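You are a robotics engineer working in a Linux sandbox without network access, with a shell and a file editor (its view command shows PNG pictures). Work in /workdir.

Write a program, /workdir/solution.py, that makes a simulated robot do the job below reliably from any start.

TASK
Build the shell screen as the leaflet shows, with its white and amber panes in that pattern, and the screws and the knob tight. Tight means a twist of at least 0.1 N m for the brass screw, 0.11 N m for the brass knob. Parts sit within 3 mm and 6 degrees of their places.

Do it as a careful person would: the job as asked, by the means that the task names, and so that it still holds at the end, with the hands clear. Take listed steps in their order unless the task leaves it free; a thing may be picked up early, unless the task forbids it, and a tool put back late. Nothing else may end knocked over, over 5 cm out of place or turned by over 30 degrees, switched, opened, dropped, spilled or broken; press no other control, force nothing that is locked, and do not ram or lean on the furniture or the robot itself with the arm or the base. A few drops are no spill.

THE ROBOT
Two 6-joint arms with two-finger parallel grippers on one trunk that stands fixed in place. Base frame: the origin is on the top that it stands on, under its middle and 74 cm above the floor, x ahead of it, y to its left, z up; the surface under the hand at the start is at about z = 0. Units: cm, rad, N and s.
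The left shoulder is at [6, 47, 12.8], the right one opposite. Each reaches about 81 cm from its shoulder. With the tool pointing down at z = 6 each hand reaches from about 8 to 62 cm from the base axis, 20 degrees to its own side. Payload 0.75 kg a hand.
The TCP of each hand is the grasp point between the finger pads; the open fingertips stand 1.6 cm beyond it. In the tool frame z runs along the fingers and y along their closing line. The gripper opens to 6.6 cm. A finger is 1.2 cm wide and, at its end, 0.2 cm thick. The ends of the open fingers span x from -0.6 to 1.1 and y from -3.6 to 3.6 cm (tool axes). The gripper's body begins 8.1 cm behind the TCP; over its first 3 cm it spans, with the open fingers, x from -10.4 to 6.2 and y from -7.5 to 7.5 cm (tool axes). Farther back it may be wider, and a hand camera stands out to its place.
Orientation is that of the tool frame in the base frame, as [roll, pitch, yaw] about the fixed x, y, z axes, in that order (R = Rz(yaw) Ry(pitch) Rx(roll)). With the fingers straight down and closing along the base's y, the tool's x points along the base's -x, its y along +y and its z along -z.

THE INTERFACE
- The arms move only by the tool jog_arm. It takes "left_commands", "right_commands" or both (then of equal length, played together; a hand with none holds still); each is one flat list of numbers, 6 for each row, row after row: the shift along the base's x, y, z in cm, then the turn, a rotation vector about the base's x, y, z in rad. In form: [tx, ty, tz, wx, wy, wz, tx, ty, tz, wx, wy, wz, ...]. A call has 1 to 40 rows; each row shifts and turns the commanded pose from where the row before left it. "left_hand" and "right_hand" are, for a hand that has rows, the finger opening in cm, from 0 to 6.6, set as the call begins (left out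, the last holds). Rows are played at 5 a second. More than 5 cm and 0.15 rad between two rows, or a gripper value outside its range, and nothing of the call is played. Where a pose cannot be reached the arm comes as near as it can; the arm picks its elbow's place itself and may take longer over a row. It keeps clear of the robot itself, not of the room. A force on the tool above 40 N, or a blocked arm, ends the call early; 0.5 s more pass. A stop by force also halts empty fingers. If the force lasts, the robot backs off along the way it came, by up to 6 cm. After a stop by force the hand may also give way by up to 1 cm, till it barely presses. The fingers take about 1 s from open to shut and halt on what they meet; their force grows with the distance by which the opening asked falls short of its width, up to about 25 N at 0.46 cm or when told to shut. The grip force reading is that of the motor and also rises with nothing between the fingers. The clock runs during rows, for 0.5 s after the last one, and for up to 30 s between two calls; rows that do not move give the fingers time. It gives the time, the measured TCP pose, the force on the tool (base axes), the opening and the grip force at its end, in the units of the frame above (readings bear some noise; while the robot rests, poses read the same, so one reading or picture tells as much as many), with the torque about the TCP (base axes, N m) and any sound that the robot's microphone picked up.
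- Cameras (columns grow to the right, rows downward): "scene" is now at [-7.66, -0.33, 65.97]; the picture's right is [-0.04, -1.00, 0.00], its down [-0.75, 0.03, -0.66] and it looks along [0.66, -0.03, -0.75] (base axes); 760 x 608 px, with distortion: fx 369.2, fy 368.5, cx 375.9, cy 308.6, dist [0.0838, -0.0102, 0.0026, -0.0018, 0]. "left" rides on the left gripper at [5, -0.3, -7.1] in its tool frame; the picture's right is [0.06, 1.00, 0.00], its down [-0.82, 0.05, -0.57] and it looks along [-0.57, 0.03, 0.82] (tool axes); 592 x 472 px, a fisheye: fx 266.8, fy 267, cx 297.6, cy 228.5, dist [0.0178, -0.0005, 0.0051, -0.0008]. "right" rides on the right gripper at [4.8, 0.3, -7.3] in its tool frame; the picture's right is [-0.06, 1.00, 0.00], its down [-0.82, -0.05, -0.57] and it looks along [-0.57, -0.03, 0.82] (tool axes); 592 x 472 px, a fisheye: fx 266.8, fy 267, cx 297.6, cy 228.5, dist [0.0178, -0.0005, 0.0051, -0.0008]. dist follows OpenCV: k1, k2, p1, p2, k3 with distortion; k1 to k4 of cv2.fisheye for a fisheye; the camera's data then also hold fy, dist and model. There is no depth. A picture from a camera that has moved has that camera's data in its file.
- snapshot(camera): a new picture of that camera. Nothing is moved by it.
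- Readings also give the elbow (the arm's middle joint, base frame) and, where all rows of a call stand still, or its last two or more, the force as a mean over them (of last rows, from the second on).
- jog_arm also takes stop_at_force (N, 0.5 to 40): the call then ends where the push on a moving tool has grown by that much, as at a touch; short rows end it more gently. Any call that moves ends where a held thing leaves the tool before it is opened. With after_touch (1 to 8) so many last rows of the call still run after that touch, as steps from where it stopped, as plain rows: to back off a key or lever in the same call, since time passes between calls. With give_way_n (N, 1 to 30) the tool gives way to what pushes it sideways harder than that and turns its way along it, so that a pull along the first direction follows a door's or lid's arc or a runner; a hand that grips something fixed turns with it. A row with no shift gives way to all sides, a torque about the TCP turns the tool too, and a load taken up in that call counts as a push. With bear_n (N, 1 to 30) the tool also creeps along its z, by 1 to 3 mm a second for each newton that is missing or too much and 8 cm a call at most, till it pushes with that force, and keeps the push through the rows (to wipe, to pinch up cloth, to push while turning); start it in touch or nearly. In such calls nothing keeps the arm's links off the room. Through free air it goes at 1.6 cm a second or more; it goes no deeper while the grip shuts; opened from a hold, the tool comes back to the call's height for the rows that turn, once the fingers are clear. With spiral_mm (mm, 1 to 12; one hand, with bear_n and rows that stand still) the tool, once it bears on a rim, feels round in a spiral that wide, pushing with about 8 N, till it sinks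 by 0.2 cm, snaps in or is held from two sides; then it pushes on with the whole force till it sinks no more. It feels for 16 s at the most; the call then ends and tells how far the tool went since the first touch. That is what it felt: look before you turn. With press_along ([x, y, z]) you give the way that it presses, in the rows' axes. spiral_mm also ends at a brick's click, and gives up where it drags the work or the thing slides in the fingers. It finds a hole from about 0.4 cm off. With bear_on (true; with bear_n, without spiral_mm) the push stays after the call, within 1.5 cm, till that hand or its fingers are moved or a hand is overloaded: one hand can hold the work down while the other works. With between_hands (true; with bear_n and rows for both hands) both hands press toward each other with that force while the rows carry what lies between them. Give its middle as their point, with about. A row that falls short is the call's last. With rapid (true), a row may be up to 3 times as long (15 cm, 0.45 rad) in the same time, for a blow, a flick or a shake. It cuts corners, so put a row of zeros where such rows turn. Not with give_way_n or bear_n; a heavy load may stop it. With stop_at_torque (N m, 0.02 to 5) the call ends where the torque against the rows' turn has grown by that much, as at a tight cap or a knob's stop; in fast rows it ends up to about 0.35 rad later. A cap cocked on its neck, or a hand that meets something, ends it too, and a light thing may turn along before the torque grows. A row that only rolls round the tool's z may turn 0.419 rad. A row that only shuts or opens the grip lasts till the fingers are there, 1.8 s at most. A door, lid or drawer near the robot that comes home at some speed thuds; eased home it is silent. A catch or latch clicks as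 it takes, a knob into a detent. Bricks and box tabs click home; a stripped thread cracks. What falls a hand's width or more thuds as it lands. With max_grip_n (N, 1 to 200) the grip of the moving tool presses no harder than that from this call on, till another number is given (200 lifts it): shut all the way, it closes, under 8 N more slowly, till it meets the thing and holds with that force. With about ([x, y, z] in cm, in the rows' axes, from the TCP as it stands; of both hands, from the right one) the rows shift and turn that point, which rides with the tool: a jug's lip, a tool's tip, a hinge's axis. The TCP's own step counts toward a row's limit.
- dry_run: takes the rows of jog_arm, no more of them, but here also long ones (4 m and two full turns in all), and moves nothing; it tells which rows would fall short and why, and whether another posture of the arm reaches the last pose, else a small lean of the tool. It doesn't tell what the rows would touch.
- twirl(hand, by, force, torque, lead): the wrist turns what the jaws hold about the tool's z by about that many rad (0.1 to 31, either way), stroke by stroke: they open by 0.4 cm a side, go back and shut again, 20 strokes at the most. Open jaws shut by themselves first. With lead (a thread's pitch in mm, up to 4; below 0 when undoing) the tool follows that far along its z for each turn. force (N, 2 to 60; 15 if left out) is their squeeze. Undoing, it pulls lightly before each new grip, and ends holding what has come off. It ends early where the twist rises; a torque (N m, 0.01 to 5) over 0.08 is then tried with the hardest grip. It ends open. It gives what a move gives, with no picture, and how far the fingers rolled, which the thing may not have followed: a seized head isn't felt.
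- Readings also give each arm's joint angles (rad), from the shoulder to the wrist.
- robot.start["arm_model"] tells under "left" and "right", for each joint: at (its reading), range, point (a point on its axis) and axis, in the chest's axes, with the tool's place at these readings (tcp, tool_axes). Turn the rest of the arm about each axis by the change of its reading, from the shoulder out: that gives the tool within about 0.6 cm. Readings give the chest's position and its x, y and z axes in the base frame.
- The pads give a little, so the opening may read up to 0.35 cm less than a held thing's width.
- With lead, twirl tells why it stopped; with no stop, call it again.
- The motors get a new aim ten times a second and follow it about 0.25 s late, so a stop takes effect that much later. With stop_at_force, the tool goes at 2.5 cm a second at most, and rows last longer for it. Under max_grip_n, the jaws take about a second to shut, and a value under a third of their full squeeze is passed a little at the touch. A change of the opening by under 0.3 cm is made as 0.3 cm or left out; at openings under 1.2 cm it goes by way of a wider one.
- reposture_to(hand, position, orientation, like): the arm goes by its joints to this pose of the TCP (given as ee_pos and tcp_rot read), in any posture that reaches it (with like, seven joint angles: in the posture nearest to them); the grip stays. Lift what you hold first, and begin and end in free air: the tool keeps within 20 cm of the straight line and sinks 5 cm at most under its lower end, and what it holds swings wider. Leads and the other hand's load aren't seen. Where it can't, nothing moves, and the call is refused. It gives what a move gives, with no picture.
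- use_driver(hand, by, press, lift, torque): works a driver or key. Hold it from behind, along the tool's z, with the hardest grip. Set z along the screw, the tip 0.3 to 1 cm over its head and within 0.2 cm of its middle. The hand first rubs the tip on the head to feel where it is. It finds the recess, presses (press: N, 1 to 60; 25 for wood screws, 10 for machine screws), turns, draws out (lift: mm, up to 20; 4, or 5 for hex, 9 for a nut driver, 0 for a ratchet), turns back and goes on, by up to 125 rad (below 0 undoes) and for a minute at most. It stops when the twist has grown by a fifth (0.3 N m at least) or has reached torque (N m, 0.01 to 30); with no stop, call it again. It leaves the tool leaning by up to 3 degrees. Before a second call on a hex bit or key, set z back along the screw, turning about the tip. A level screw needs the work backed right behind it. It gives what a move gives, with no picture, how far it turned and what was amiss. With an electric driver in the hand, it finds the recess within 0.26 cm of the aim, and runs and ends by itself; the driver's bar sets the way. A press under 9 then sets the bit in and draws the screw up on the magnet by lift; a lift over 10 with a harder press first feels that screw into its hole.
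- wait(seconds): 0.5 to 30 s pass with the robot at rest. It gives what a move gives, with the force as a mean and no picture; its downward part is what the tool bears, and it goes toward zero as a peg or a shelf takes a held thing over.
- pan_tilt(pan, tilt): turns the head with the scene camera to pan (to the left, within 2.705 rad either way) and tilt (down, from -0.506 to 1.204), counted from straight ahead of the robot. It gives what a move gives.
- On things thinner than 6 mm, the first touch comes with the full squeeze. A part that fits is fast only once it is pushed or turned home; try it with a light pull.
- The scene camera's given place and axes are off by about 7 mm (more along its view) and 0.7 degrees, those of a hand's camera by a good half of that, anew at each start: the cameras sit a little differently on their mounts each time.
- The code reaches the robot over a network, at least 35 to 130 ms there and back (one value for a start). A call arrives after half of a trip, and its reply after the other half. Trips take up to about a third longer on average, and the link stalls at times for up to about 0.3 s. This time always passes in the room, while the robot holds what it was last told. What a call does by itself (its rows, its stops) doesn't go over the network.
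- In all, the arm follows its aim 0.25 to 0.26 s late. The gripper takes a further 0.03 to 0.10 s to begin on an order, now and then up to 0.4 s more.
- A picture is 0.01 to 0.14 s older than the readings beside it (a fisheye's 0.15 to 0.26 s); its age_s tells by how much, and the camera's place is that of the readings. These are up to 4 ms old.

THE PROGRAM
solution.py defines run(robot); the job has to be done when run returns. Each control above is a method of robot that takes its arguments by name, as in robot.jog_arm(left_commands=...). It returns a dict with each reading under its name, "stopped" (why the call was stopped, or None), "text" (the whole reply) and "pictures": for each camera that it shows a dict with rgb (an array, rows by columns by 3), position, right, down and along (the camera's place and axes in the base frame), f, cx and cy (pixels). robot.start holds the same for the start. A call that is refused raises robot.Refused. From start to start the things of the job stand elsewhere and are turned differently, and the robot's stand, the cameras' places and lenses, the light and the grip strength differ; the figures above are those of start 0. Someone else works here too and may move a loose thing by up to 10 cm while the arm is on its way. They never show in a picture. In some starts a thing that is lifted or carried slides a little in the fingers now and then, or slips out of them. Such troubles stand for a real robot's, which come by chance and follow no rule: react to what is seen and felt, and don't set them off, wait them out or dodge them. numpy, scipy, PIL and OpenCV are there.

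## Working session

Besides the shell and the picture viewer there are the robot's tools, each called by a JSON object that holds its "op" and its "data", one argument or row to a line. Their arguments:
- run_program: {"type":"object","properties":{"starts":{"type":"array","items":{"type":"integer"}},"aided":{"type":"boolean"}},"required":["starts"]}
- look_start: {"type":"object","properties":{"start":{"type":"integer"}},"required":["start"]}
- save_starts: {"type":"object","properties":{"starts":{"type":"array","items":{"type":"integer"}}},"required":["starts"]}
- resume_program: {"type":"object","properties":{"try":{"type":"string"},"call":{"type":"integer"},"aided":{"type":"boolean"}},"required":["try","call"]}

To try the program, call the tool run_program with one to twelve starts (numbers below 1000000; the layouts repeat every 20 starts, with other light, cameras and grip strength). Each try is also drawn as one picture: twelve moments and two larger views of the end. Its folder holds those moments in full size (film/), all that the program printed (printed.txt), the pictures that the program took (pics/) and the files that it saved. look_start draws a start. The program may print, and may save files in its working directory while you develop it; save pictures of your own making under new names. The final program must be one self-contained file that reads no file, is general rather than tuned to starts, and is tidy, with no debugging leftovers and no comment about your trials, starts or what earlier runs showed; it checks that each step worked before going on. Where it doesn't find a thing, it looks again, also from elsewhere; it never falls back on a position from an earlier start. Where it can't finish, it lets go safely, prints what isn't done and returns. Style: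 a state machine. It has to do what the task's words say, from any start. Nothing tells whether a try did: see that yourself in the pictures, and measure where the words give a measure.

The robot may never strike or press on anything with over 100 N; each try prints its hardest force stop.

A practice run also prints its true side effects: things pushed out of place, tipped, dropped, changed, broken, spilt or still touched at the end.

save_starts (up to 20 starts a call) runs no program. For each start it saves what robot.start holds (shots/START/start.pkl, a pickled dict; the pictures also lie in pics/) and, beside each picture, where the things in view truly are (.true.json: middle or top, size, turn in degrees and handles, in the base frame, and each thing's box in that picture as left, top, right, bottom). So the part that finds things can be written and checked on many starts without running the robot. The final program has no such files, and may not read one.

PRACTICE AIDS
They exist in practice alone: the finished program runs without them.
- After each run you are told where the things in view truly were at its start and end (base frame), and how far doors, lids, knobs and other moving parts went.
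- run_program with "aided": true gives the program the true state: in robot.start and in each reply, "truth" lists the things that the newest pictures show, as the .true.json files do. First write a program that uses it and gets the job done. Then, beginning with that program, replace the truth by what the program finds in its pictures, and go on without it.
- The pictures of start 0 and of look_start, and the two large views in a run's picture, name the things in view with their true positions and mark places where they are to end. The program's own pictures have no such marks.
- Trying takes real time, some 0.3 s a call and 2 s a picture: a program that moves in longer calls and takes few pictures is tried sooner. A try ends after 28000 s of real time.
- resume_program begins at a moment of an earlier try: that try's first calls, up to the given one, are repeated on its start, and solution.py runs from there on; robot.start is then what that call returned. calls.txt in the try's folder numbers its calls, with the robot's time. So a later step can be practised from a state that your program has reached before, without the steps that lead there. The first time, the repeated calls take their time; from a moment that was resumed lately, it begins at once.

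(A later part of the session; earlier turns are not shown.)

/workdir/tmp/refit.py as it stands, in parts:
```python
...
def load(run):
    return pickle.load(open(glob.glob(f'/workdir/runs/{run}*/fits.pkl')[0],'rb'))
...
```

```bash
cd /workdir/runs && sed -n '/DEV ONLY/,$p' 024_start0/solution.py | sed -n '/_after_resume(job): pass/,$p' | cut -c1-200; cut -c1-200 024_start0/printed.txt | head -90
```

```text
def _after_resume(job): pass
def _own(s, fitit=True):
    arm = s.arm
    s.world.loosen_frame(0.05, 0.004)
    view = arm.look()
    s.world.sight_frame(view, s.screen, arm, [(Shape(s.kind.pieces), arm.tool @ s.held)])
    if not fitit: return
    to_part = adjoint(pose(z=2))
    f = fit(view, Shape(s.kind.pieces), arm.tool @ s.held, to_part @ spread(0.1, 0.03, 0.03, 0.015, 0.03, 0.01) @ to_part.T)
    if f.score > .4: s.held[:3, 3] = (inverse(arm.tool) @ f.pose)[:3, 3]
    print("   own", s.foot(), H(arm.tool), 'held', s.held[:3, 3])
def _peck(s, shift, depth):
    arm, kind = s.arm, s.kind
    foot = s.held[:3, 3]
    n = arm.line_up(foot, carry(s.over_seat(kind.entry, shift), foot), 0.35, .05)
    print("   lined up", shift, n, s.foot())
    _own(s)
    arm.dip(s.foot()[2] - kind.entry + depth)
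    print("   dipped", s.foot(), s.robot.last[arm.side + "_ft_force"])
def _insert(s):
    arm, kind = s.arm, s.kind
    s.held[:3, :3] = DOWNWARD[:3, :3]
    ray = s.held[:3, 3] - arm.mount[:3, 3]
    s.held[:3, 3] += ray / ray[2] * -.25
    arm.move(s.over_seat(kind.entry + 0.5), step=0.6)
    for k in range(8):
        _peck(s, (0, 0), 0.7)
        _own(s)
        deep = s.foot()[2] < kind.entry - 0.25
        print('PECK', k, 'IN' if deep else 'out', s.foot())
        if deep:
            arm.move(s.over_seat(kind.entry - 1.3), step=0.4, touching=True)
            _own(s); s.helper.look()
            return State.FASTEN
        else: arm.dip(-0.6)
    return State.DONE
def _fasten(s):
    arm = s.arm
    s.withdraw(s.helper)
    def at(yaw, z): return pose(*s.seat[:2, 3], 0, yaw) @ hand(0.25, 0, z)
    def rep(tag):
        r = s.robot.last
        print(tag, r['time_s'], H(arm.tool), 'T', r['right_torque'], 'F', r['right_ft_force'], 'w', arm.width, r['right_grip_force'])
    z = RAIL_TOP + FINGERTIP + 0.1
    yaw = heading(arm.tool @ DOWNWARD)
    arm.grip(2.2)
    for k in range(14):
        arm.follow([at(y, z + .1) for y in np.linspace(yaw, 1.8, 25)[1:]])
        _own(s, False)
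        arm.move(at(1.8, z), step=.3, touching=True)
        arm.grip(0); rep('GRIP %d' % k)
        for a, b in ((1.8, 0.3), (0.3, -1.2)):
            arm.follow([at(y, z) for y in np.linspace(a, b, 13)[1:]], touching=True); rep('TURN')
        yaw = -1.2
        tq = s.robot.last['right_torque'][2]
        arm.grip(2.2); rep('OPEN')
        _own(s, False)
        if abs(tq) > .15: break
    arm.move(raised(arm.tool, 4))
    s.withdraw(arm); s.watch(18); s.helper.look()
    return State.DONE
Job.insert = _insert; Job.fasten = _fasten
_wrap_state('insert'); _wrap_state('fasten')
== #573 t=1031 CHECK step 11 top rail frame (24.00,-2.17,-0.01|-0.0,0.0,-11.2)
   #574 right -> (22.00,-31.00,26.00|0.0,-0.0,34.4) err [0.13 0.07 0.14|-0.1 -0.4 -0.2] F [3.6, 2.1, 2.4] w 6.55 
   #575 left -> (27.11,13.54,25.13|-0.0,-37.3,-101.1) err [-0.02 0.11 -0.13|0.3 -0.3 -0.0] F [-3.8, 1.2, -4.5] w 6.57 
   #576 fit 33 score 0.79 at (24.00,-2.15,-0.03|-0.0,0.0,-11.2) moved [-0.00 0.02 -0.01|0.0 0.0 -0.0] sd [0.02 0.02 0.03|0.1 0.1 0.1]
   #576 fit RAIL score 0.84 at (24.02,-2.15,16.13|-0.3,0.2,-11.2) moved [0.00 0.01 -0.00|-0.3 0.2 -0.1] sd [0.06 0.05 0.03|0.4 0.3 0.6]
CHECK top rail 0.8420282359750335 [ 0.    0.01 -0.   -0.    0.   -0.  ]
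== #576 t=1038 PARK step 12 screw frame (24.01,-2.16,-0.01|-0.0,0.0,-11.2)
== #576 t=1038 FIND step 12 screw frame (24.01,-2.16,-0.01|-0.0,0.0,-11.2)
   #578 right -> (41.84,-35.80,9.55|0.0,-0.0,17.3) err [0.05 -0.19 -0.05|-0.1 -0.2 -0.1] F [1.2, 0.1, -0.6] w 4.05 
   #579 fit SCREW score 0.78 at (41.76,-35.68,0.39|-0.0,-0.0,17.3) moved [-0.04 0.14 -0.00|-0.0 -0.0 -0.0] sd [0.04 0.03 0.08|0.6 0.6 4.5]
== #579 t=1044 GRASP step 12 screw frame (24.01,-2.16,-0.01|-0.0,0.0,-11.2)
   #580 right -> (41.76,-35.68,6.54|-0.0,-0.0,17.6) err [0.06 0.15 0.13|-0.1 -0.2 0.2] F [3.5, 1.3, -0.6] w 3.07 
   #581 fit SCREW score 0.88 at (41.78,-35.72,0.40|-0.0,0.0,17.6) moved [0.01 -0.04 0.01|-0.0 0.0 0.0] sd [0.04 0.02 0.07|0.6 0.6 1.7]
   #582 right -> (41.78,-35.72,4.35|-0.0,-0.0,17.6) err [0.01 0.07 0.10|-0.2 -0.2 -0.2] F [0.4, 0.8, 0.2] w 3.07 
   #583 right -> (41.78,-35.72,3.55|-0.0,-0.0,17.6) err [0.01 0.02 -0.08|0.0 -0.2 -0.2] F [2.0, 1.9, 0.5] w 3.07 
   #585 right -> (41.79,-35.71,7.47|-0.0,-0.2,17.4) err [-0.03 -0.08 -0.41|0.0 0.5 -0.2] F [-1.7, -1.7, -3.3] w 0.97 
   #586 fit SCREW score 0.91 at (41.86,-35.80,3.97|0.3,-2.0,17.2) moved [0.16 0.02 -0.03|0.2 -2.2 -0.0] sd [0.05 0.02 0.08|0.7 1.2 0.6]
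== #586 t=1055 CARRY step 12 screw frame (24.01,-2.16,-0.01|-0.0,0.0,-11.2)
   #587 left -> (20.51,14.85,23.81|-0.0,-37.3,-101.1) err [0.03 -0.25 0.35|-0.6 -0.7 -0.2] F [0.4, -3.0, 0.7] w 6.57 
   #588 right -> (13.62,-0.10,22.52|-0.3,2.2,-11.2) err [-0.15 -0.02 0.47|0.8 0.2 -0.1] F [-0.4, -0.3, 0.5] w 0.97 
   #589 fit 34 score 0.79 at (24.07,-2.17,-0.07|-0.1,-0.0,-11.1) moved [0.06 0.00 -0.06|-0.1 -0.0 0.1] sd [0.02 0.02 0.03|0.1 0.1 0.1]
   #589 fit SCREW score 0.89 at (13.49,-0.12,19.93|0.5,0.6,-11.2) moved [0.00 -0.04 -0.01|-0.5 0.2 0.0] sd [0.05 0.02 0.08|0.7 1.1 0.6]
   seen right [-0.17 -0.07 19.94] [ 0.48  0.58 -0.12]
   #590 fit 34 score 0.88 at (24.09,-2.15,-0.03|-0.0,0.0,-11.2) moved [0.04 -0.01 -0.01|-0.0 0.0 -0.0] sd [0.01 0.02 0.02|0.1 0.1 0.1]
   #590 fit SCREW score 0.24 at (13.52,-0.12,19.92|0.5,0.6,-11.3) moved [-0.00 0.00 -0.00|0.0 0.0 0.0] sd [0.05 0.04 0.09|0.7 1.1 0.6]
   seen left [-0.18 -0.07 19.94] [ 0.49  0.56 -0.1 ]
== #590 t=1064 INSERT step 12 screw frame (24.09,-2.15,-0.02|-0.0,0.0,-11.2)
   #591 right -> (13.70,-0.08,21.17|-0.0,0.0,-11.2) err [-0.20 0.05 -0.04|-0.0 0.3 -0.1] F [1.6, 9.9, 4.8] w 0.97 
   lined up (0, 0) 1 [-0.04 -0.05 18.04]
   #593 fit 34 score 0.80 at (24.09,-2.17,-0.05|-0.0,-0.1,-11.2) moved [0.01 -0.02 -0.03|-0.0 -0.1 -0.0] sd [0.02 0.02 0.03|0.0 0.1 0.1]
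   #593 fit SCREW score 0.78 at (13.66,-0.15,18.06|-0.2,-0.5,-11.4) moved [0.00 -0.00 -0.00|-0.0 -0.5 0.0] sd [0.03 0.02 0.03|0.7 1.0 0.6]
   own [-0.02 -0.05 18.09] (13.64,-0.13,20.93|-0.2,0.1,-11.4) held [-0.02 -0.01  2.86]
   dipped [ 0.15 -0.08 17.45] [-1.1, 3.7, 0.1]
   #595 fit 34 score 0.80 at (24.06,-2.17,-0.04|-0.0,-0.1,-11.2) moved [-0.00 -0.00 -0.02|0.0 -0.0 0.0] sd [0.02 0.01 0.03|0.0 0.1 0.1]
   #595 fit SCREW score 0.86 at (13.82,-0.25,17.46|-1.1,-0.8,-11.5) moved [0.01 0.00 -0.00|0.0 -1.0 -0.0] sd [0.04 0.02 0.03|0.7 1.1 0.6]
   own [ 0.18 -0.08 17.48] (13.81,-0.19,20.32|-1.2,0.2,-11.5) held [-0.03 -0.    2.86]
PECK 0 IN [ 0.18 -0.08 17.48]
   #596 right -> (13.63,-0.13,19.37|-0.0,-0.0,-11.2) err [0.02 -0.12 0.22|0.3 0.2 -0.1] F [0.0, 3.1, 0.5] w 0.97 T
   #597 fit 34 score 0.81 at (24.06,-2.28,-0.04|-0.1,-0.1,-11.0) moved [0.04 -0.08 -0.02|-0.0 -0.0 0.2] sd [0.02 0.01 0.02|0.0 0.1 0.1]
   #597 fit SCREW score 0.53 at (13.65,-0.21,16.72|0.3,0.0,-11.3) moved [-0.03 0.00 -0.00|0.0 -0.2 -0.0] sd [0.05 0.04 0.03|0.8 1.6 0.6]
   own [-0.01  0.02 16.74] (13.65,-0.23,19.59|0.3,0.2,-11.3) held [0.   0.   2.87]
== #598 t=1074 FASTEN step 12 screw frame (24.04,-2.25,-0.02|-0.0,-0.0,-11.0)
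   #599 left -> (22.00,31.00,26.00|0.0,-0.0,-34.4) err [0.03 0.00 -0.17|-0.2 0.0 0.5] F [2.1, -2.5, 0.7] w 6.57 
   #601 right -> (13.60,0.02,19.58|-0.0,-0.0,103.1) err [-0.11 0.07 -0.26|0.4 -0.5 0.0] F [1.4, 16.1, 8.0] w 2.16 
   #602 fit 34 score 0.84 at (24.05,-2.44,-0.05|-0.2,0.0,-10.7) moved [0.04 -0.18 -0.03|-0.2 0.0 0.3] sd [0.02 0.01 0.02|0.0 0.1 0.0]
   #603 right -> (13.61,-0.09,19.48|0.0,-0.0,103.1) err [0.11 0.03 -0.12|0.1 -0.2 -0.1] F [-0.4, -0.3, -1.6] w 2.16 T
GRIP 0 1091.4 (13.62,-0.08,19.35|-0.3,0.1,103.2) T [-0.16, 0.09, 0.01] F [0.5, 7.0, 4.3] w 0.99 25.3
   #605 right -> (13.90,-0.26,19.48|0.0,-0.0,17.2) err [-0.24 0.10 -0.14|0.1 0.3 0.2] F [-1.0, -1.3, 0.3] w 0.99 T
TURN 1095.3 (13.66,-0.16,19.34|0.2,0.3,17.4) T [0.27, 0.0, 0.03] F [-1.0, -1.3, 0.3] w 0.99 25.1
   #606 right -> (13.76,-0.57,19.48|0.0,-0.0,-68.8) err [-0.19 0.06 -0.13|0.4 0.5 0.3] F [-2.2, 0.1, -0.9] w 0.99 T
TURN 1099.2 (13.57,-0.51,19.35|-0.4,0.6,-68.4) T [0.26, -0.09, 0.04] F [-2.2, 0.1, -0.9] w 0.99 25.1
OPEN 1101.4 (13.83,-0.60,19.40|-0.3,0.5,-68.7) T [0.21, 0.04, 0.06] F [-1.3, -1.4, -2.9] w 2.18 0.1
   #608 fit 34 score 0.82 at (24.08,-2.30,0.04|0.1,0.0,-10.0) moved [0.01 0.02 0.06|0.1 0.0 0.7] sd [0.01 0.01 0.02|0.0 0.1 0.1]
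   #609 right -> (13.61,-0.28,19.58|-0.0,-0.0,103.1) err [0.13 -0.00 -0.06|0.2 -0.4 -0.1] F [0.4, 6.3, 2.6] w 2.18 
   #610 fit 34 score 0.84 at (23.97,-2.51,-0.08|-0.1,0.0,-9.9) moved [-0.09 -0.15 -0.06|-0.1 0.0 0.1] sd [0.01 0.01 0.02|0.0 0.1 0.0]
   #611 right -> (13.52,-0.42,19.48|0.0,-0.0,103.1) err [0.16 -0.01 -0.15|-0.1 -0.3 -0.1] F [1.0, 9.5, 3.1] w 2.18 T
GRIP 1 1112.6 (13.54,-0.40,19.33|-0.0,0.2,103.1) T [0.02, -0.02, 0.02] F [1.2, 8.0, 1.4] w 0.97 25.4
   #613 right -> (13.82,-0.59,19.48|0.0,-0.0,17.2) err [-0.26 -0.07 -0.15|0.2 0.4 0.2] F [-0.9, -3.0, 0.2] w 0.97 T
TURN 1116.4 (13.55,-0.65,19.33|0.3,0.4,17.4) T [0.29, 0.01, 0.05] F [-0.9, -3.0, 0.2] w 0.97 25.1
   #614 right -> (13.67,-0.89,19.48|0.0,-0.0,-68.8) err [-0.17 0.02 -0.17|0.6 0.4 0.5] F [-1.9, 3.7, -0.4] w 0.97 T
TURN 1120.4 (13.50,-0.87,19.31|-0.2,0.7,-68.2) T [0.29, -0.03, 0.03] F [-1.9, 3.7, -0.4] w 0.97 24.9
OPEN 1122.7 (13.66,-0.98,19.36|0.1,0.5,-68.5) T [0.23, 0.02, 0.04] F [0.1, -0.6, -1.4] w 2.16 0.1
   #616 fit 34 score 0.83 at (24.03,-2.54,0.04|0.1,-0.0,-9.1) moved [0.04 -0.04 0.06|0.1 -0.0 0.7] sd [0.01 0.01 0.02|0.0 0.1 0.1]
   #617 right -> (13.51,-0.64,19.58|-0.0,-0.0,103.1) err [0.18 -0.05 -0.07|-0.1 -0.1 -0.0] F [1.8, 11.5, 5.0] w 2.16 
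   #618 fit 34 score 0.83 at (23.89,-2.80,-0.11|-0.2,0.0,-9.1) moved [-0.09 -0.23 -0.09|-0.2 0.1 0.1] sd [0.01 0.01 0.02|0.0 0.1 0.0]
   #619 right -> (13.43,-0.81,19.48|0.0,-0.0,103.1) err [0.26 0.11 -0.12|0.2 -0.2 -0.1] F [1.8, 9.0, 4.9] w 2.18 T
GRIP 2 1133.8 (13.45,-0.72,19.38|-0.0,-0.4,103.2) T [-0.28, 0.12, 0.0] F [1.4, 11.1, 8.0] w 0.97 24.9
   #621 right -> (13.73,-0.98,19.48|0.0,-0.0,17.2) err [-0.20 -0.04 -0.08|0.3 0.2 0.3] F [-1.0, -0.3, -1.7] w 0.97 T
TURN 1137.6 (13.53,-1.02,19.40|0.3,0.1,17.5) T [0.11, -0.11, 0.02] F [-1.0, -0.3, -1.7] w 0.97 25.1
   #622 right -> (13.58,-1.29,19.48|0.0,-0.0,-68.8) err [-0.17 -0.01 -0.13|0.6 -0.0 0.2] F [1.6, 14.0, 6.5] w 0.97 T
TURN 1141.4 (13.40,-1.30,19.35|0.2,0.5,-68.5) T [-0.31, 0.0, 0.03] F [1.6, 14.0, 6.5] w 0.97 25.1
OPEN 1143.7 (13.47,-1.38,19.36|0.1,0.4,-68.7) T [0.21, -0.09, 0.05] F [-0.3, 3.8, 0.5] w 2.16 0.0
   #624 fit 34 score 0.78 at (23.96,-2.66,0.06|0.1,-0.0,-8.2) moved [0.01 0.07 0.08|0.2 -0.0 0.8] sd [0.01 0.01 0.02|0.0 0.1 0.1]
   #625 right -> (13.42,-0.98,19.58|-0.0,-0.0,103.1) err [0.01 -0.19 -0.04|0.1 -0.1 -0.1] F [-0.2, 1.7, -0.2] w 2.16 
   #626 fit 34 score 0.81 at (23.88,-2.87,-0.07|-0.0,-0.0,-8.2) moved [-0.06 -0.11 -0.06|0.0 0.0 0.1] sd [0.01 0.01 0.02|0.0 0.1 0.0]
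   #627 right -> (13.35,-1.13,19.48|0.0,-0.0,103.1) err [0.01 0.03 0.12|0.3 -0.1 -0.1] F [-0.8, 2.1, 1.3] w 2.16 T
GRIP 3 1154.9 (13.32,-1.11,19.60|-0.1,-0.3,103.1) T [0.05, -0.12, -0.02] F [-1.6, -0.5, 0.1] w 0.97 24.6
   #629 right -> (13.65,-1.30,19.48|0.0,-0.0,17.2) err [-0.17 0.02 0.08|0.7 0.2 0.0] F [0.0, 4.8, 1.2] w 0.97 T
TURN 1158.8 (13.48,-1.28,19.56|0.7,-0.0,17.2) T [-0.1, 0.11, 0.02] F [0.0, 4.8, 1.2] w 0.97 25.2
   #630 right -> (13.50,-1.61,19.48|0.0,-0.0,-68.8) err [-0.13 0.09 0.07|0.7 0.1 0.2] F [-0.7, 5.0, -0.2] w 0.97 T
TURN 1162.6 (13.37,-1.52,19.55|0.2,0.7,-68.6) T [-0.03, 0.03, -0.01] F [-0.7, 5.0, -0.2] w 0.97 24.9
OPEN 1164.8 (13.53,-1.56,19.54|0.3,0.6,-68.7) T [0.01, -0.09, 0.0] F [0.5, 4.9, 1.9] w 2.16 0.1
   #632 fit 34 score 0.80 at (23.94,-2.89,-0.03|-0.2,-0.1,-7.9) moved [0.06 0.01 -0.01|-0.1 -0.1 0.3] sd [0.01 0.01 0.02|0.0 0.1 0.1]
   #633 right -> (13.35,-1.08,19.58|-0.0,-0.0,103.1) err [-0.02 -0.11 0.04|0.1 -0.0 -0.0] F [0.0, 1.0, -0.6] w 2.16 
   #634 fit 34 score 0.82 at (23.83,-2.95,-0.02|-0.2,0.1,-8.0) moved [-0.04 -0.15 -0.00|-0.1 0.1 -0.0] sd [0.01 0.01 0.02|0.0 0.1 0.0]
   #635 right -> (13.36,-1.14,19.48|0.0,-0.0,103.1) err [0.00 0.00 0.13|0.2 -0.1 -0.0] F [-0.4, 1.3, 1.1] w 2.16 T
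GRIP 4 1175.7 (13.29,-1.11,19.63|0.0,-0.2,103.1) T [0.1, -0.06, -0.04] F [-0.4, -1.7, 0.6] w 0.97 25.1
   #637 right -> (13.66,-1.31,19.48|0.0,-0.0,17.2) err [-0.11 0.07 0.10|0.7 0.1 0.0] F [0.4, 5.7, 0.9] w 0.97 T
TURN 1179.6 (13.54,-1.24,19.58|0.7,-0.1,17.2) T [-0.06, 0.09, 0.02] F [0.4, 5.7, 0.9] w 0.97 25.4
   #638 right -> (13.51,-1.61,19.48|0.0,-0.0,-68.8) err [-0.10 0.12 0.06|0.6 -0.2 0.1] F [0.4, 6.3, 0.9] w 0.97 T
```

```bash
cd /workdir && python3 - <<'E'
import json,glob
for s in range(20):
    f=glob.glob(f'shots/{s}/pics/*scene*.true.json')[0]
    t=json.load(open(f)); t=t if isinstance(t,list) else t.get('things',t)
    g=lambda n:[(x['centre'][:2],x['yaw']) for x in t if n in x['name']]
    print(s,'drv',g('driver'),'knob',g('knob'),'scr',g('screw')[:0],[x['centre'][:2] for x in t if x['name']=='brass screw'],'bars',[c for c,_ in g('bar')], 'rail', g('rail'))
print(sorted({x['name'] for x in t}))
E
cat src/t_search.py src/t_tow.py; cat tmp/refit.py
```

```text
0 drv [] knob [([42.0, -29.6], -98.0)] scr [] [[41.7, -35.8], [41.3, -39.3]] bars [[35.1, -28.7], [30.3, -28.1], [25.6, -27.4]] rail [([34.0, -21.7], -8.0)]
1 drv [] knob [([42.6, -28.7], -98.0)] scr [] [[42.2, -34.9], [41.7, -38.3]] bars [[35.7, -27.7], [31.0, -27.0], [26.2, -26.3]] rail [([34.7, -20.6], -8.0)]
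2 drv [] knob [([42.3, -22.1], -94.0)] scr [] [[42.3, -28.3], [42.1, -31.8]] bars [[35.3, -21.6], [30.5, -21.2], [25.8, -20.8]] rail [([33.9, -14.6], -4.0)]
3 drv [] knob [([41.6, -30.0], -94.0)] scr [] [[41.6, -36.2], [41.4, -39.7]] bars [[34.6, -29.5], [29.8, -29.2], [25.0, -28.8]] rail [([33.1, -22.6], -4.0)]
4 drv [] knob [([41.9, -32.0], -86.0)] scr [] [[42.9, -38.1], [43.2, -41.6]] bars [[34.9, -32.5], [30.2, -32.9], [25.4, -33.2]] rail [([32.4, -25.9], 4.0)]
5 drv [] knob [([42.9, -25.1], -93.0)] scr [] [[43.1, -31.3], [42.9, -34.8]] bars [[36.0, -24.7], [31.2, -24.5], [26.4, -24.2]] rail [([34.3, -17.8], -3.0)]
6 drv [] knob [([41.8, -30.0], -89.0)] scr [] [[42.4, -36.2], [42.5, -39.7]] bars [[34.8, -30.1], [30.0, -30.2], [25.2, -30.3]] rail [([32.7, -23.4], 1.0)]
7 drv [] knob [([42.2, -30.3], -87.0)] scr [] [[43.0, -36.5], [43.2, -40.0]] bars [[35.2, -30.7], [30.4, -30.9], [25.6, -31.2]] rail [([32.8, -24.0], 3.0)]
8 drv [] knob [([42.3, -27.1], -86.0)] scr [] [[43.2, -33.2], [43.5, -36.7]] bars [[35.3, -27.6], [30.5, -27.9], [25.7, -28.3]] rail [([32.8, -20.9], 4.0)]
9 drv [] knob [([41.9, -35.0], -92.0)] scr [] [[42.3, -41.3], [42.2, -44.8]] bars [[34.9, -34.9], [30.1, -34.7], [25.3, -34.6]] rail [([33.1, -28.0], -2.0)]
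10 drv [] knob [([43.2, -30.0], -95.0)] scr [] [[43.2, -36.2], [42.9, -39.7]] bars [[36.3, -29.4], [31.5, -28.9], [26.7, -28.5]] rail [([34.9, -22.4], -5.0)]
11 drv [] knob [([42.1, -33.9], -93.0)] scr [] [[42.2, -40.1], [42.0, -43.6]] bars [[35.1, -33.5], [30.3, -33.2], [25.5, -32.9]] rail [([33.5, -26.6], -3.0)]
12 drv [] knob [([41.2, -33.0], -100.0)] scr [] [[40.6, -39.1], [40.0, -42.6]] bars [[34.3, -31.7], [29.6, -30.8], [24.9, -30.0]] rail [([33.6, -24.7], -10.0)]
13 drv [] knob [([41.7, -30.5], -85.0)] scr [] [[42.7, -36.6], [43.0, -40.1]] bars [[34.7, -31.1], [29.9, -31.5], [25.1, -32.0]] rail [([32.1, -24.5], 5.0)]
14 drv [] knob [([41.7, -24.7], -98.0)] scr [] [[41.3, -31.0], [40.8, -34.4]] bars [[34.7, -23.8], [30.0, -23.1], [25.2, -22.4]] rail [([33.7, -16.8], -8.0)]
15 drv [] knob [([42.3, -32.6], -92.0)] scr [] [[42.6, -38.8], [42.4, -42.3]] bars [[35.3, -32.3], [30.5, -32.1], [25.7, -31.9]] rail [([33.6, -25.4], -2.0)]
16 drv [] knob [([41.6, -28.4], -92.0)] scr [] [[41.9, -34.6], [41.8, -38.1]] bars [[34.6, -28.2], [29.8, -28.0], [25.0, -27.9]] rail [([32.8, -21.3], -2.0)]
17 drv [] knob [([41.7, -31.9], -102.0)] scr [] [[40.9, -38.1], [40.2, -41.5]] bars [[34.9, -30.4], [30.2, -29.4], [25.5, -28.4]] rail [([34.3, -23.4], -12.0)]
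18 drv [] knob [([41.8, -27.9], -101.0)] scr [] [[41.2, -34.0], [40.5, -37.5]] bars [[35.0, -26.5], [30.3, -25.6], [25.5, -24.7]] rail [([34.3, -19.5], -11.0)]
19 drv [] knob [([42.5, -32.8], -95.0)] scr [] [[42.5, -39.1], [42.2, -42.5]] bars [[35.6, -32.2], [30.8, -31.8], [26.0, -31.4]] rail [([34.2, -25.3], -5.0)]
['amber pane', 'brass knob', 'brass screw', 'cross bar', 'grooved post', 'screen frame', 'top rail', 'white pane']
import pickle,json,time,sys
exec(open('a_base.py').read()+open('b_vision.py').read())
np.set_printoptions(precision=2,suppress=True,linewidth=200)
slots=[pose(0,4*(i-2.5)) for i in range(6)]
K={'screen frame':(Footprint(24.5,9.2,2.9,WOOD),0,Shape(FRAME),(10,50,-20,20),1),
'top rail':(Footprint(24.1,2.5,1.7,WOOD),.4,Shape(RAIL),(10,52,-50,-8),1),
'cross bar':(Footprint(5.4,1.4,1.55,WOOD),.4,Shape(BAR),(10,52,-50,-8),3),
'brass knob':(Footprint(2.4,2.4,2.0,BRASS),.4,Shape(KNOB),(10,52,-50,-8),1),
'brass screw':(Footprint(6.6,2.8,.9,PINE),.4,Shape(BLOCK+both_ends(moved(SCREW,pose(1.745)))),(10,52,-50,-8),1),
'grooved post':(Footprint(3.7,4,1.9,PINE),.4,Shape(HOLDER+moved(POST,pose(z=.08))),(10,52,8,50),2),
'pane':(Footprint(7.85,23.2,1.5,PINE),.4,Shape(RACK,[p for s in slots for p in moved(pane(HOLE),s)]),(10,52,8,50),1)}
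for n,(fp,z,sh,area,cnt) in K.items():
  if len(sys.argv)>1 and n not in sys.argv[1:]: continue
  print(n); t0=time.time()
  for k in range(20):
    s=pickle.load(open(f'../shots/{k}/start.pkl','rb')); tr=json.load(open(f'../shots/{k}/pics/000_scene.true.json'))['things']
    p=s['pictures']['scene']; v=View(p,camera_pose(p))
    X=np.array([t['centre'][:2] for t in tr if n in t['name']])
    if n in('pane','brass screw'): X=X.mean(0,keepdims=True)
    o=[]
    for c in search(v,fp,z,area,cnt+2):
        f=fit(v,sh,c,spread(.4,.4,.3,.012,.012,.06 if fp.length<10 else .03))
        d=np.linalg.norm(X-f.pose[:2,3],axis=1).min(); o.append(f'{d:5.1f}/{f.score:.2f}')
    print(k,*o,end=' | ' if k%4<3 else '\n')
  print(time.time()-t0)
import pickle,json,sys,types
exec(''.join(open('/workdir/src/'+f).read() for f in ['a_base.py','b_vision.py','c_arm.py','d_job.py']))
np.set_printoptions(precision=1,suppress=True,linewidth=200)
C=np.array([(x,y,0) for x in np.linspace(-12.5,12.5,11) for y in (-5,5)])
for k in range(20):
    s=pickle.load(open(f'/workdir/shots/{k}/start.pkl','rb')); tr=json.load(open(f'/workdir/shots/{k}/pics/000_scene.true.json'))['things']
    job=Job(types.SimpleNamespace(start=s)); f=tr[0]
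    job.world.frame=pose(*f['centre'][:2],0,np.radians(f['yaw']))
    out=[]; G=lambda n:[pose(*t['centre'][:2],0,np.radians(t['yaw'])) for t in tr if n in t['name']]
    rail=G('rail')[0]; posts=sorted(G('post'),key=lambda p:p[0,3]); lt=pose(*(posts[0][:2,3]+posts[1][:2,3])/2,0,heading(posts[0])+np.pi/2)
    def clear(F):
        p=carry(F,C); a=carry(inverse(rail),p); b=carry(inverse(lt),p)
        return np.maximum(a[:,1]-4,abs(a[:,0])-14).min(), np.maximum(-b[:,1]-4.5,abs(b[:,0])-14).min()
    out.append(str(np.array(clear(job.world.frame))))
    def tow(post,goal):
        F=job.world.frame; plans = [(arm, hand(post, 0, TOW_HEIGHT, 0, tilt), hand(post - 15 * tilt, 0, 20, 0, 1.6 * tilt)) for tilt in (0, 0.15, 0.3) for arm in job.arms.values()]; arm, grip, over = max(plans, key=lambda plan: len(job.tow_reach(plan[0], post, goal, plan[1:]))); path=tow_path(F,post,goal); n=len(job.tow_reach(arm,post,goal,(grip,over)))-1
        job.world.frame=path[n-1]
        out.append(f"{post:.0f}:{arm.side[0]} y{np.degrees(heading(F)):.0f} t{np.arccos(-grip[2,2]):.1f} {n}/{len(path)} ->{np.degrees(heading(job.world.frame)):.0f}")
    job.tow=tow
    try:
        for d in (0,5):
            job.done=d; job.park(); out.append('|')
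    except Trouble as e: out.append(str(e))
    print(k,*out)
"""offline refit helpers"""
import sys,pickle,glob,cv2,numpy as np
sys.path.insert(0,'/workdir')
src='\n'.join(open('/workdir/src/'+f).read() for f in ['a_base.py','b_vision.py','c_arm.py','d_job.py'])
exec(src,globals())
np.set_printoptions(precision=2,suppress=True,linewidth=200)
def D(d): return f"[{d[0]:.2f} {d[1]:.2f} {d[2]:.2f}|{np.degrees(d[3]):.1f} {np.degrees(d[4]):.1f} {np.degrees(d[5]):.1f}]"
def load(run):
    return pickle.load(open(glob.glob(f'/workdir/runs/{run}*/fits.pkl')[0],'rb'))
def mkview(pics,e,hidden=True):
    q=dict(pics[e['n']]); q['rgb']=cv2.imdecode(q['rgb'],1)
    v=View(q,e['camera'])
    if hidden: v.hidden=np.unpackbits(e['hidden'])[:v.hidden.size].reshape(v.hidden.shape)
    return v
def others(e): return [(Shape(a,b),p) for a,b,p in e['others']]
def draw(v,sets,centre,half=40,z=6,g=1.3,mask=True):
    im=np.clip(v.rgb,0,255); im=(255*(im/255)**(1/g))
    if mask: im=im*np.where(v.hidden[...,None],[1,.7,.7],1)+v.hidden[...,None]*np.array([40,0,0])
    im=np.clip(im,0,255).astype(np.uint8)
    x0,y0=np.round(centre).astype(int)-half
    im=cv2.warpAffine(im,np.array([[z,0,-(x0-.5)*z-.5],[0,z,-(y0-.5)*z-.5]],float),(2*half*z,2*half*z),flags=cv2.INTER_CUBIC)
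    for pts,c in sets:
        for x,y in ((pts-[x0,y0]+.5)*z-.5).round().astype(int): cv2.circle(im,(int(x),int(y)),1,c,-1)
    return np.ascontiguousarray(im[::-1,::-1] if v.fisheye else im)
def save(ims,c=3):
    H=max(i.shape[0] for i in ims);W=max(i.shape[1] for i in ims);c=min(c,len(ims))
    M=np.zeros((H*((len(ims)+c-1)//c),W*c,3),np.uint8)
    for i,im in enumerate(ims): M[i//c*H:i//c*H+im.shape[0],i%c*W:i%c*W+im.shape[1]]=im
    cv2.imwrite('/workdir/tmp/a.png',M[...,::-1])
```

```bash
cd /workdir/runs && sed -n '/#400 t=716 FIND/,/#436 t=779 PARK/p' 020_start0/printed.txt | cut -c1-200; sed -n '/#470 t=838 FIND/,/#519 t=922 PARK/p' 020_start0/printed.txt | cut -c1-200 | grep -v "fit 3[0-9] "
```

```text
== #400 t=716 FIND step 8 amber pane frame (23.46,2.32,-0.00|-0.0,0.0,12.0)
   #402 left -> (39.95,30.70,12.78|-0.0,-0.2,-99.4) err [0.14 -0.01 0.20|-0.1 -0.7 -0.0] F [4.3, -1.2, 1.4] w 3.28 
   #403 fit 1 score 0.96 at (39.81,30.94,0.38|0.0,-0.2,-100.2) moved [0.11 -0.18 0.00|0.0 0.0 -0.8] sd [0.07 0.06 0.08|0.6 0.6 0.3]
== #403 t=721 GRASP step 8 amber pane frame (23.46,2.32,-0.00|-0.0,0.0,12.0)
   #404 left -> (39.74,30.62,9.78|0.0,-0.2,-100.2) err [0.23 -0.03 0.02|0.0 -0.4 -0.0] F [2.9, -1.4, -1.1] w 2.29 
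   #405 fit 1 score 0.92 at (39.78,30.96,0.38|0.0,-0.2,-100.2) moved [-0.01 -0.03 0.01|0.0 -0.0 0.0] sd [0.07 0.06 0.07|0.5 0.5 0.2]
   #406 left -> (39.72,30.61,7.58|0.0,-0.0,-100.2) err [0.22 -0.07 -0.00|-0.2 -0.3 0.3] F [1.7, -1.1, 0.7] w 2.29 
   #407 left -> (39.72,30.61,6.78|0.0,-0.0,-100.2) err [0.01 0.03 -0.03|-0.0 -0.1 -0.0] F [3.6, -1.1, 0.8] w 2.29 
   #409 left -> (39.72,30.63,10.76|0.1,-0.0,-100.3) err [-0.32 0.19 -0.06|0.2 0.1 0.2] F [-0.5, 0.1, -2.9] w 0.13 
   #410 fit 1 score 0.84 at (39.44,31.30,4.36|0.1,0.9,-100.2) moved [-0.04 0.02 0.01|0.2 0.7 -0.1] sd [0.06 0.06 0.09|0.6 0.6 0.2]
== #410 t=732 CARRY step 8 amber pane frame (23.46,2.32,-0.00|-0.0,0.0,12.0)
   #411 right -> (20.19,-14.73,22.80|0.0,-37.2,101.9) err [-0.01 -0.15 0.11|-0.2 -0.6 0.0] F [-1.9, -1.3, -2.3] w 6.59 
   #412 left -> (17.15,0.98,24.76|-0.2,-0.7,12.1) err [-0.18 -0.01 -0.20|-0.5 0.1 -0.3] F [3.6, -14.1, 7.5] w 0.13 
   #413 fit 33 score 0.90 at (23.42,2.33,0.00|-0.0,0.1,12.0) moved [-0.03 0.02 0.00|0.0 0.1 0.0] sd [0.02 0.01 0.02|0.0 0.1 0.1]
   #413 fit 1 score 0.99 at (16.82,0.88,18.27|-0.6,-0.7,11.9) moved [0.12 0.00 -0.00|-0.0 -0.8 0.2] sd [0.05 0.04 0.08|0.4 0.5 0.2]
   seen left [-0.06 -0.05 18.27] [-0.58 -0.7  -0.07]
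   #414 fit 33 score 0.85 at (23.35,2.22,-0.13|-0.2,0.1,12.3) moved [-0.13 -0.09 -0.13|-0.2 0.1 0.3] sd [0.01 0.02 0.02|0.1 0.1 0.1]
   #414 fit 1 score 0.93 at (16.88,0.86,18.12|-0.7,-0.7,12.1) moved [0.02 -0.01 -0.14|-0.1 -0.1 0.0] sd [0.03 0.05 0.03|0.4 0.3 0.3]
   seen right [-0.04 -0.06 18.12] [-0.66 -0.76 -0.08]
== #414 t=744 INSERT step 8 amber pane frame (23.48,2.34,-0.01|-0.0,0.0,12.2)
   #415 left -> (17.15,0.98,23.80|-0.2,0.2,12.1) err [-0.13 -0.07 -0.19|-0.2 -0.1 0.0] F [3.3, -14.0, 7.5] w 0.13 
   lined up 7 [-0.03 -0.   17.37]
   #423 fit 33 score 0.90 at (23.50,2.34,-0.01|-0.0,0.1,12.1) moved [0.01 -0.00 -0.01|-0.0 0.0 -0.0] sd [0.02 0.01 0.02|0.0 0.1 0.1]
   #423 fit 1 score 0.87 at (16.91,0.92,17.42|-0.4,0.0,12.3) moved [0.01 0.00 0.01|-0.0 0.0 0.0] sd [0.05 0.04 0.10|0.4 0.5 0.2]
   seen left [-0.02 -0.01 17.42] [-0.33 -0.03  0.2 ]
   #424 fit 33 score 0.84 at (23.47,2.34,-0.01|-0.1,0.1,12.2) moved [-0.02 0.00 -0.01|-0.0 0.0 0.1] sd [0.01 0.02 0.02|0.1 0.1 0.1]
   #424 fit 1 score 0.90 at (16.88,0.92,17.43|-0.4,0.2,12.4) moved [-0.03 0.00 0.01|0.0 0.2 -0.0] sd [0.03 0.05 0.03|0.4 0.3 0.3]
   seen right [-0.05 -0.01 17.43] [-0.32  0.12  0.19]
   lined up 2 [-0.04  0.04 17.38]
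   dipped [-0.04  0.02 16.2 ] [0.1, 1.1, -2.7]
   #428 fit 33 score 0.85 at (23.46,2.33,0.00|-0.0,0.1,12.1) moved [-0.04 -0.01 0.01|-0.0 0.0 -0.0] sd [0.02 0.01 0.02|0.0 0.1 0.1]
   #428 fit 1 score 0.94 at (16.88,0.94,16.26|1.1,0.3,12.4) moved [-0.00 0.00 0.02|0.0 0.1 -0.1] sd [0.10 0.04 0.09|0.4 0.9 0.2]
   seen left [-0.03  0.02 16.26] [1.15 0.25 0.19]
   #429 fit 33 score 0.84 at (23.56,2.33,-0.01|-0.1,0.0,12.2) moved [0.07 -0.02 -0.00|-0.0 -0.0 -0.0] sd [0.01 0.02 0.02|0.1 0.1 0.1]
   #429 fit 1 score 0.83 at (16.90,0.94,16.23|1.1,0.2,12.4) moved [0.01 -0.01 -0.03|-0.1 -0.1 0.0] sd [0.04 0.05 0.03|0.4 0.5 0.3]
   seen right [-0.03  0.01 16.23] [1.09 0.17 0.2 ]
   #430 left -> (17.16,0.99,16.35|-0.1,-0.0,12.1) err [0.05 0.09 0.66|-0.8 -0.1 0.1] F [-0.5, -0.5, 2.2] w 0.13 T
   down [ 0.06 -0.02 10.52]
   #431 fit 33 score 0.85 at (23.51,2.34,-0.01|-0.1,0.1,12.2) moved [-0.01 -0.01 -0.01|-0.0 0.0 0.0] sd [0.01 0.02 0.02|0.1 0.1 0.1]
   #431 fit 1 score 0.64 at (17.00,0.93,10.52|-0.9,0.1,12.3) moved [0.00 0.00 -0.01|0.0 -0.0 0.0] sd [0.19 0.09 0.07|0.9 1.5 0.6]
   seen right [ 0.06 -0.02 10.51] [-0.82  0.08  0.05]
   #433 left -> (17.23,1.08,21.00|-1.0,0.0,12.2) err [-0.05 0.22 -0.23|0.4 0.0 0.2] F [-0.8, 1.3, -4.2] w 1.72 
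== #433 t=773 CHECK step 8 amber pane frame (23.52,2.35,-0.00|-0.0,0.1,12.2)
   #434 left -> (22.00,31.00,26.00|0.0,-0.0,-34.4) err [0.05 0.08 0.33|-0.3 -0.4 0.0] F [3.2, -2.3, 1.8] w 6.57 
   #435 right -> (20.33,-14.69,19.48|0.1,-37.2,102.2) err [0.17 0.08 0.22|0.0 -0.7 -0.0] F [0.2, 0.5, -1.5] w 6.59 
   #436 fit 33 score 0.81 at (23.51,2.31,-0.02|-0.1,0.1,12.2) moved [-0.01 -0.04 -0.02|-0.0 0.0 -0.0] sd [0.01 0.02 0.02|0.1 0.1 0.1]
   #436 fit 1 score 0.85 at (16.94,0.91,10.57|-0.1,0.2,12.2) moved [-0.00 -0.00 0.10|-0.0 0.1 -0.0] sd [0.10 0.05 0.04|0.6 0.9 0.6]
CHECK amber pane 0.8540941148879022 [-0.  -0.   0.1 -0.   0.  -0. ]
== #436 t=779 PARK step 9 white pane frame (23.52,2.32,-0.00|-0.0,0.1,12.2)
== #470 t=838 FIND step 10 amber pane frame (23.56,2.31,0.00|-0.1,0.0,12.3)
   #472 left -> (43.25,29.93,12.79|0.1,-0.0,-100.1) err [0.02 0.19 -0.10|0.1 -0.6 -0.2] F [-4.8, 2.1, -3.6] w 3.3 
   #473 fit 1 score 0.94 at (43.60,30.60,0.39|0.0,-0.1,-99.7) moved [-0.37 0.22 0.00|-0.0 -0.1 0.3] sd [0.08 0.06 0.08|0.5 0.6 0.3]
== #473 t=845 GRASP step 10 amber pane frame (23.56,2.31,0.00|-0.1,0.0,12.3)
   #474 left -> (43.54,30.26,9.79|0.0,-0.1,-99.7) err [0.21 -0.13 -0.03|0.1 -0.5 0.4] F [0.2, -0.5, -1.9] w 2.29 
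   #475 fit 1 score 0.92 at (43.59,30.49,0.40|-0.0,-0.0,-99.8) moved [0.10 0.00 0.00|-0.1 0.1 -0.1] sd [0.07 0.05 0.08|0.5 0.5 0.2]
   #476 left -> (43.53,30.15,7.60|-0.0,-0.0,-99.8) err [0.17 -0.01 0.14|0.0 -0.6 0.4] F [5.6, -2.6, 1.8] w 2.29 
   #477 left -> (43.53,30.15,6.80|-0.0,-0.0,-99.8) err [-0.05 0.04 -0.12|0.2 0.1 0.3] F [-0.8, -0.2, -2.7] w 2.29 
   #479 left -> (43.45,30.19,10.71|-0.1,0.1,-99.5) err [-0.14 0.07 0.02|0.2 0.2 -0.0] F [-4.6, 2.3, -4.1] w 0.13 
   #480 fit 1 score 0.86 at (43.35,30.76,4.52|-0.0,2.0,-99.8) moved [-0.04 0.06 0.05|0.5 1.7 -0.2] sd [0.06 0.03 0.09|0.3 0.5 0.2]
== #480 t=856 CARRY step 10 amber pane frame (23.56,2.31,0.00|-0.1,0.0,12.3)
   #481 right -> (33.57,-11.86,22.81|0.1,-37.2,102.3) err [-0.17 -0.08 -0.02|-0.3 -0.1 -0.1] F [-4.5, -3.9, -4.7] w 6.59 
   #482 left -> (30.33,3.81,24.63|-0.6,-1.6,12.5) err [0.02 0.09 -0.02|-0.6 -0.1 -0.1] F [2.7, -4.5, 2.1] w 0.13 
   #483 fit 1 score 0.79 at (30.33,3.77,18.42|-0.8,-0.9,12.4) moved [0.11 -0.01 0.01|-0.1 -0.7 0.2] sd [0.09 0.05 0.08|0.5 0.8 0.2]
   seen left [ 0.1  -0.   18.43] [-0.74 -0.93  0.07]
   #484 fit 1 score 0.86 at (30.51,3.77,18.26|-1.1,-2.1,12.4) moved [0.19 -0.04 -0.16|-0.3 -1.2 0.0] sd [0.03 0.05 0.03|0.5 0.4 0.3]
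   seen right [ 0.3  -0.04 18.27] [-1.01 -2.13  0.11]
== #484 t=865 INSERT step 10 amber pane frame (23.61,2.30,0.00|-0.1,0.1,12.3)
   #485 left -> (30.30,3.78,23.69|-0.2,0.3,12.2) err [-0.11 -0.18 0.31|-1.0 -0.4 -0.1] F [7.9, -12.5, 7.1] w 0.13 
   lined up 7 [ 0.05  0.12 17.29]
   #494 fit 1 score 0.85 at (30.24,3.84,17.34|-0.2,0.3,12.7) moved [-0.03 -0.01 0.01|-0.1 0.3 0.1] sd [0.04 0.05 0.08|0.5 0.9 0.2]
   seen left [-0.01  0.08 17.35] [-0.13  0.22  0.5 ]
   #495 fit 1 score 0.94 at (30.28,3.83,17.31|-0.3,0.3,12.7) moved [0.05 -0.01 -0.03|-0.1 0.0 -0.0] sd [0.03 0.05 0.03|0.5 0.5 0.3]
   seen right [ 0.04  0.07 17.32] [-0.21  0.27  0.51]
   lined up 0 [ 0.04  0.07 17.32]
   dipped [-0.01 -0.06 16.6 ] [3.9, -9.7, 9.5]
   #497 fit 1 score 0.88 at (30.23,3.70,16.67|0.5,1.5,12.6) moved [-0.05 0.03 0.00|0.3 0.9 0.0] sd [0.05 0.04 0.09|0.4 0.6 0.2]
   seen left [-0.04 -0.05 16.67] [0.56 1.45 0.4 ]
   #498 fit 1 score 0.89 at (30.25,3.70,16.69|0.5,1.1,12.6) moved [0.04 -0.01 0.02|-0.0 -0.4 0.0] sd [0.03 0.04 0.03|0.4 0.4 0.3]
   seen right [-0.01 -0.05 16.69] [0.53 1.   0.43]
   #500 left -> (30.25,3.76,23.69|-0.2,-0.4,12.0) err [0.17 0.28 -0.50|0.7 0.5 0.2] F [1.0, -0.9, 0.0] w 0.13 
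   lined up 4 [ 0.03  0.05 17.45]
   #505 fit 1 score 0.90 at (30.24,3.78,17.47|-0.7,-0.7,12.1) moved [-0.04 -0.01 -0.01|-0.1 -0.6 -0.1] sd [0.04 0.04 0.09|0.4 0.4 0.2]
   seen left [-0.01  0.01 17.48] [-0.68 -0.77 -0.06]
   #506 fit 1 score 0.95 at (30.30,3.78,17.45|-0.8,-0.9,12.1) moved [0.08 -0.01 -0.02|-0.1 -0.2 -0.0] sd [0.02 0.04 0.03|0.4 0.3 0.3]
   seen right [ 0.07  0.   17.46] [-0.75 -0.96 -0.05]
   lined up 2 [-0.06  0.06 17.13]
   dipped [-0.09 -0.04 15.73] [8.9, -16.0, 7.1]
   #510 fit 1 score 0.97 at (30.15,3.71,15.74|1.3,-0.3,12.0) moved [-0.02 0.01 0.00|0.1 -0.2 0.0] sd [0.06 0.04 0.09|0.3 0.6 0.2]
   seen left [-0.02 -0.05 15.75] [ 1.32 -0.37 -0.11]
   #511 fit 1 score 0.88 at (30.13,3.70,15.73|1.3,-0.2,12.0) moved [-0.02 -0.00 -0.01|0.0 0.1 -0.0] sd [0.03 0.04 0.03|0.4 0.4 0.3]
   seen right [-0.04 -0.05 15.74] [ 1.32 -0.24 -0.1 ]
   #512 left -> (30.25,3.78,16.29|-0.2,0.5,12.0) err [-0.14 -0.01 0.70|-0.6 -0.3 -0.2] F [2.5, -5.4, 11.4] w 0.13 T
   down [-0.12 -0.05 10.56]
   #513 fit 1 score 0.79 at (30.02,3.67,10.54|-0.6,-0.0,11.9) moved [-0.01 0.01 -0.01|0.1 0.1 -0.0] sd [0.17 0.07 0.05|0.7 1.2 0.6]
   seen right [-0.11 -0.04 10.55] [-0.55 -0.1  -0.15]
   #515 left -> (30.09,3.78,21.00|-0.2,0.4,11.8) err [-0.04 0.13 -0.41|0.8 0.5 0.2] F [-3.2, 5.2, -4.7] w 1.72 
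== #515 t=910 CHECK step 10 amber pane frame (23.52,2.32,0.00|-0.1,0.1,12.0)
   #516 left -> (22.00,31.00,26.00|0.0,-0.0,-34.4) err [-0.00 -0.23 -0.12|0.3 -0.7 -0.1] F [-0.4, -0.9, -2.4] w 6.59 
   #517 right -> (33.46,-11.91,19.47|0.1,-37.2,102.0) err [-0.02 0.14 0.06|-0.2 0.1 0.1] F [-1.0, -1.0, -1.7] w 6.59 
   #518 fit 1 score 0.81 at (30.10,3.74,10.52|-0.0,0.1,11.9) moved [0.00 0.00 0.07|0.0 0.0 0.0] sd [0.10 0.05 0.04|0.6 0.9 0.6]
CHECK amber pane 0.8143990400590394 [0.   0.   0.07 0.   0.   0.  ]
   #519 right -> (22.00,-31.00,26.00|0.0,-0.0,34.4) err [-0.02 -0.06 -0.12|0.7 -0.3 -0.2] F [0.5, 0.7, -1.9] w 6.59 
== #519 t=922 PARK step 11 top rail frame (23.49,2.33,0.00|-0.1,0.1,11.9)
```

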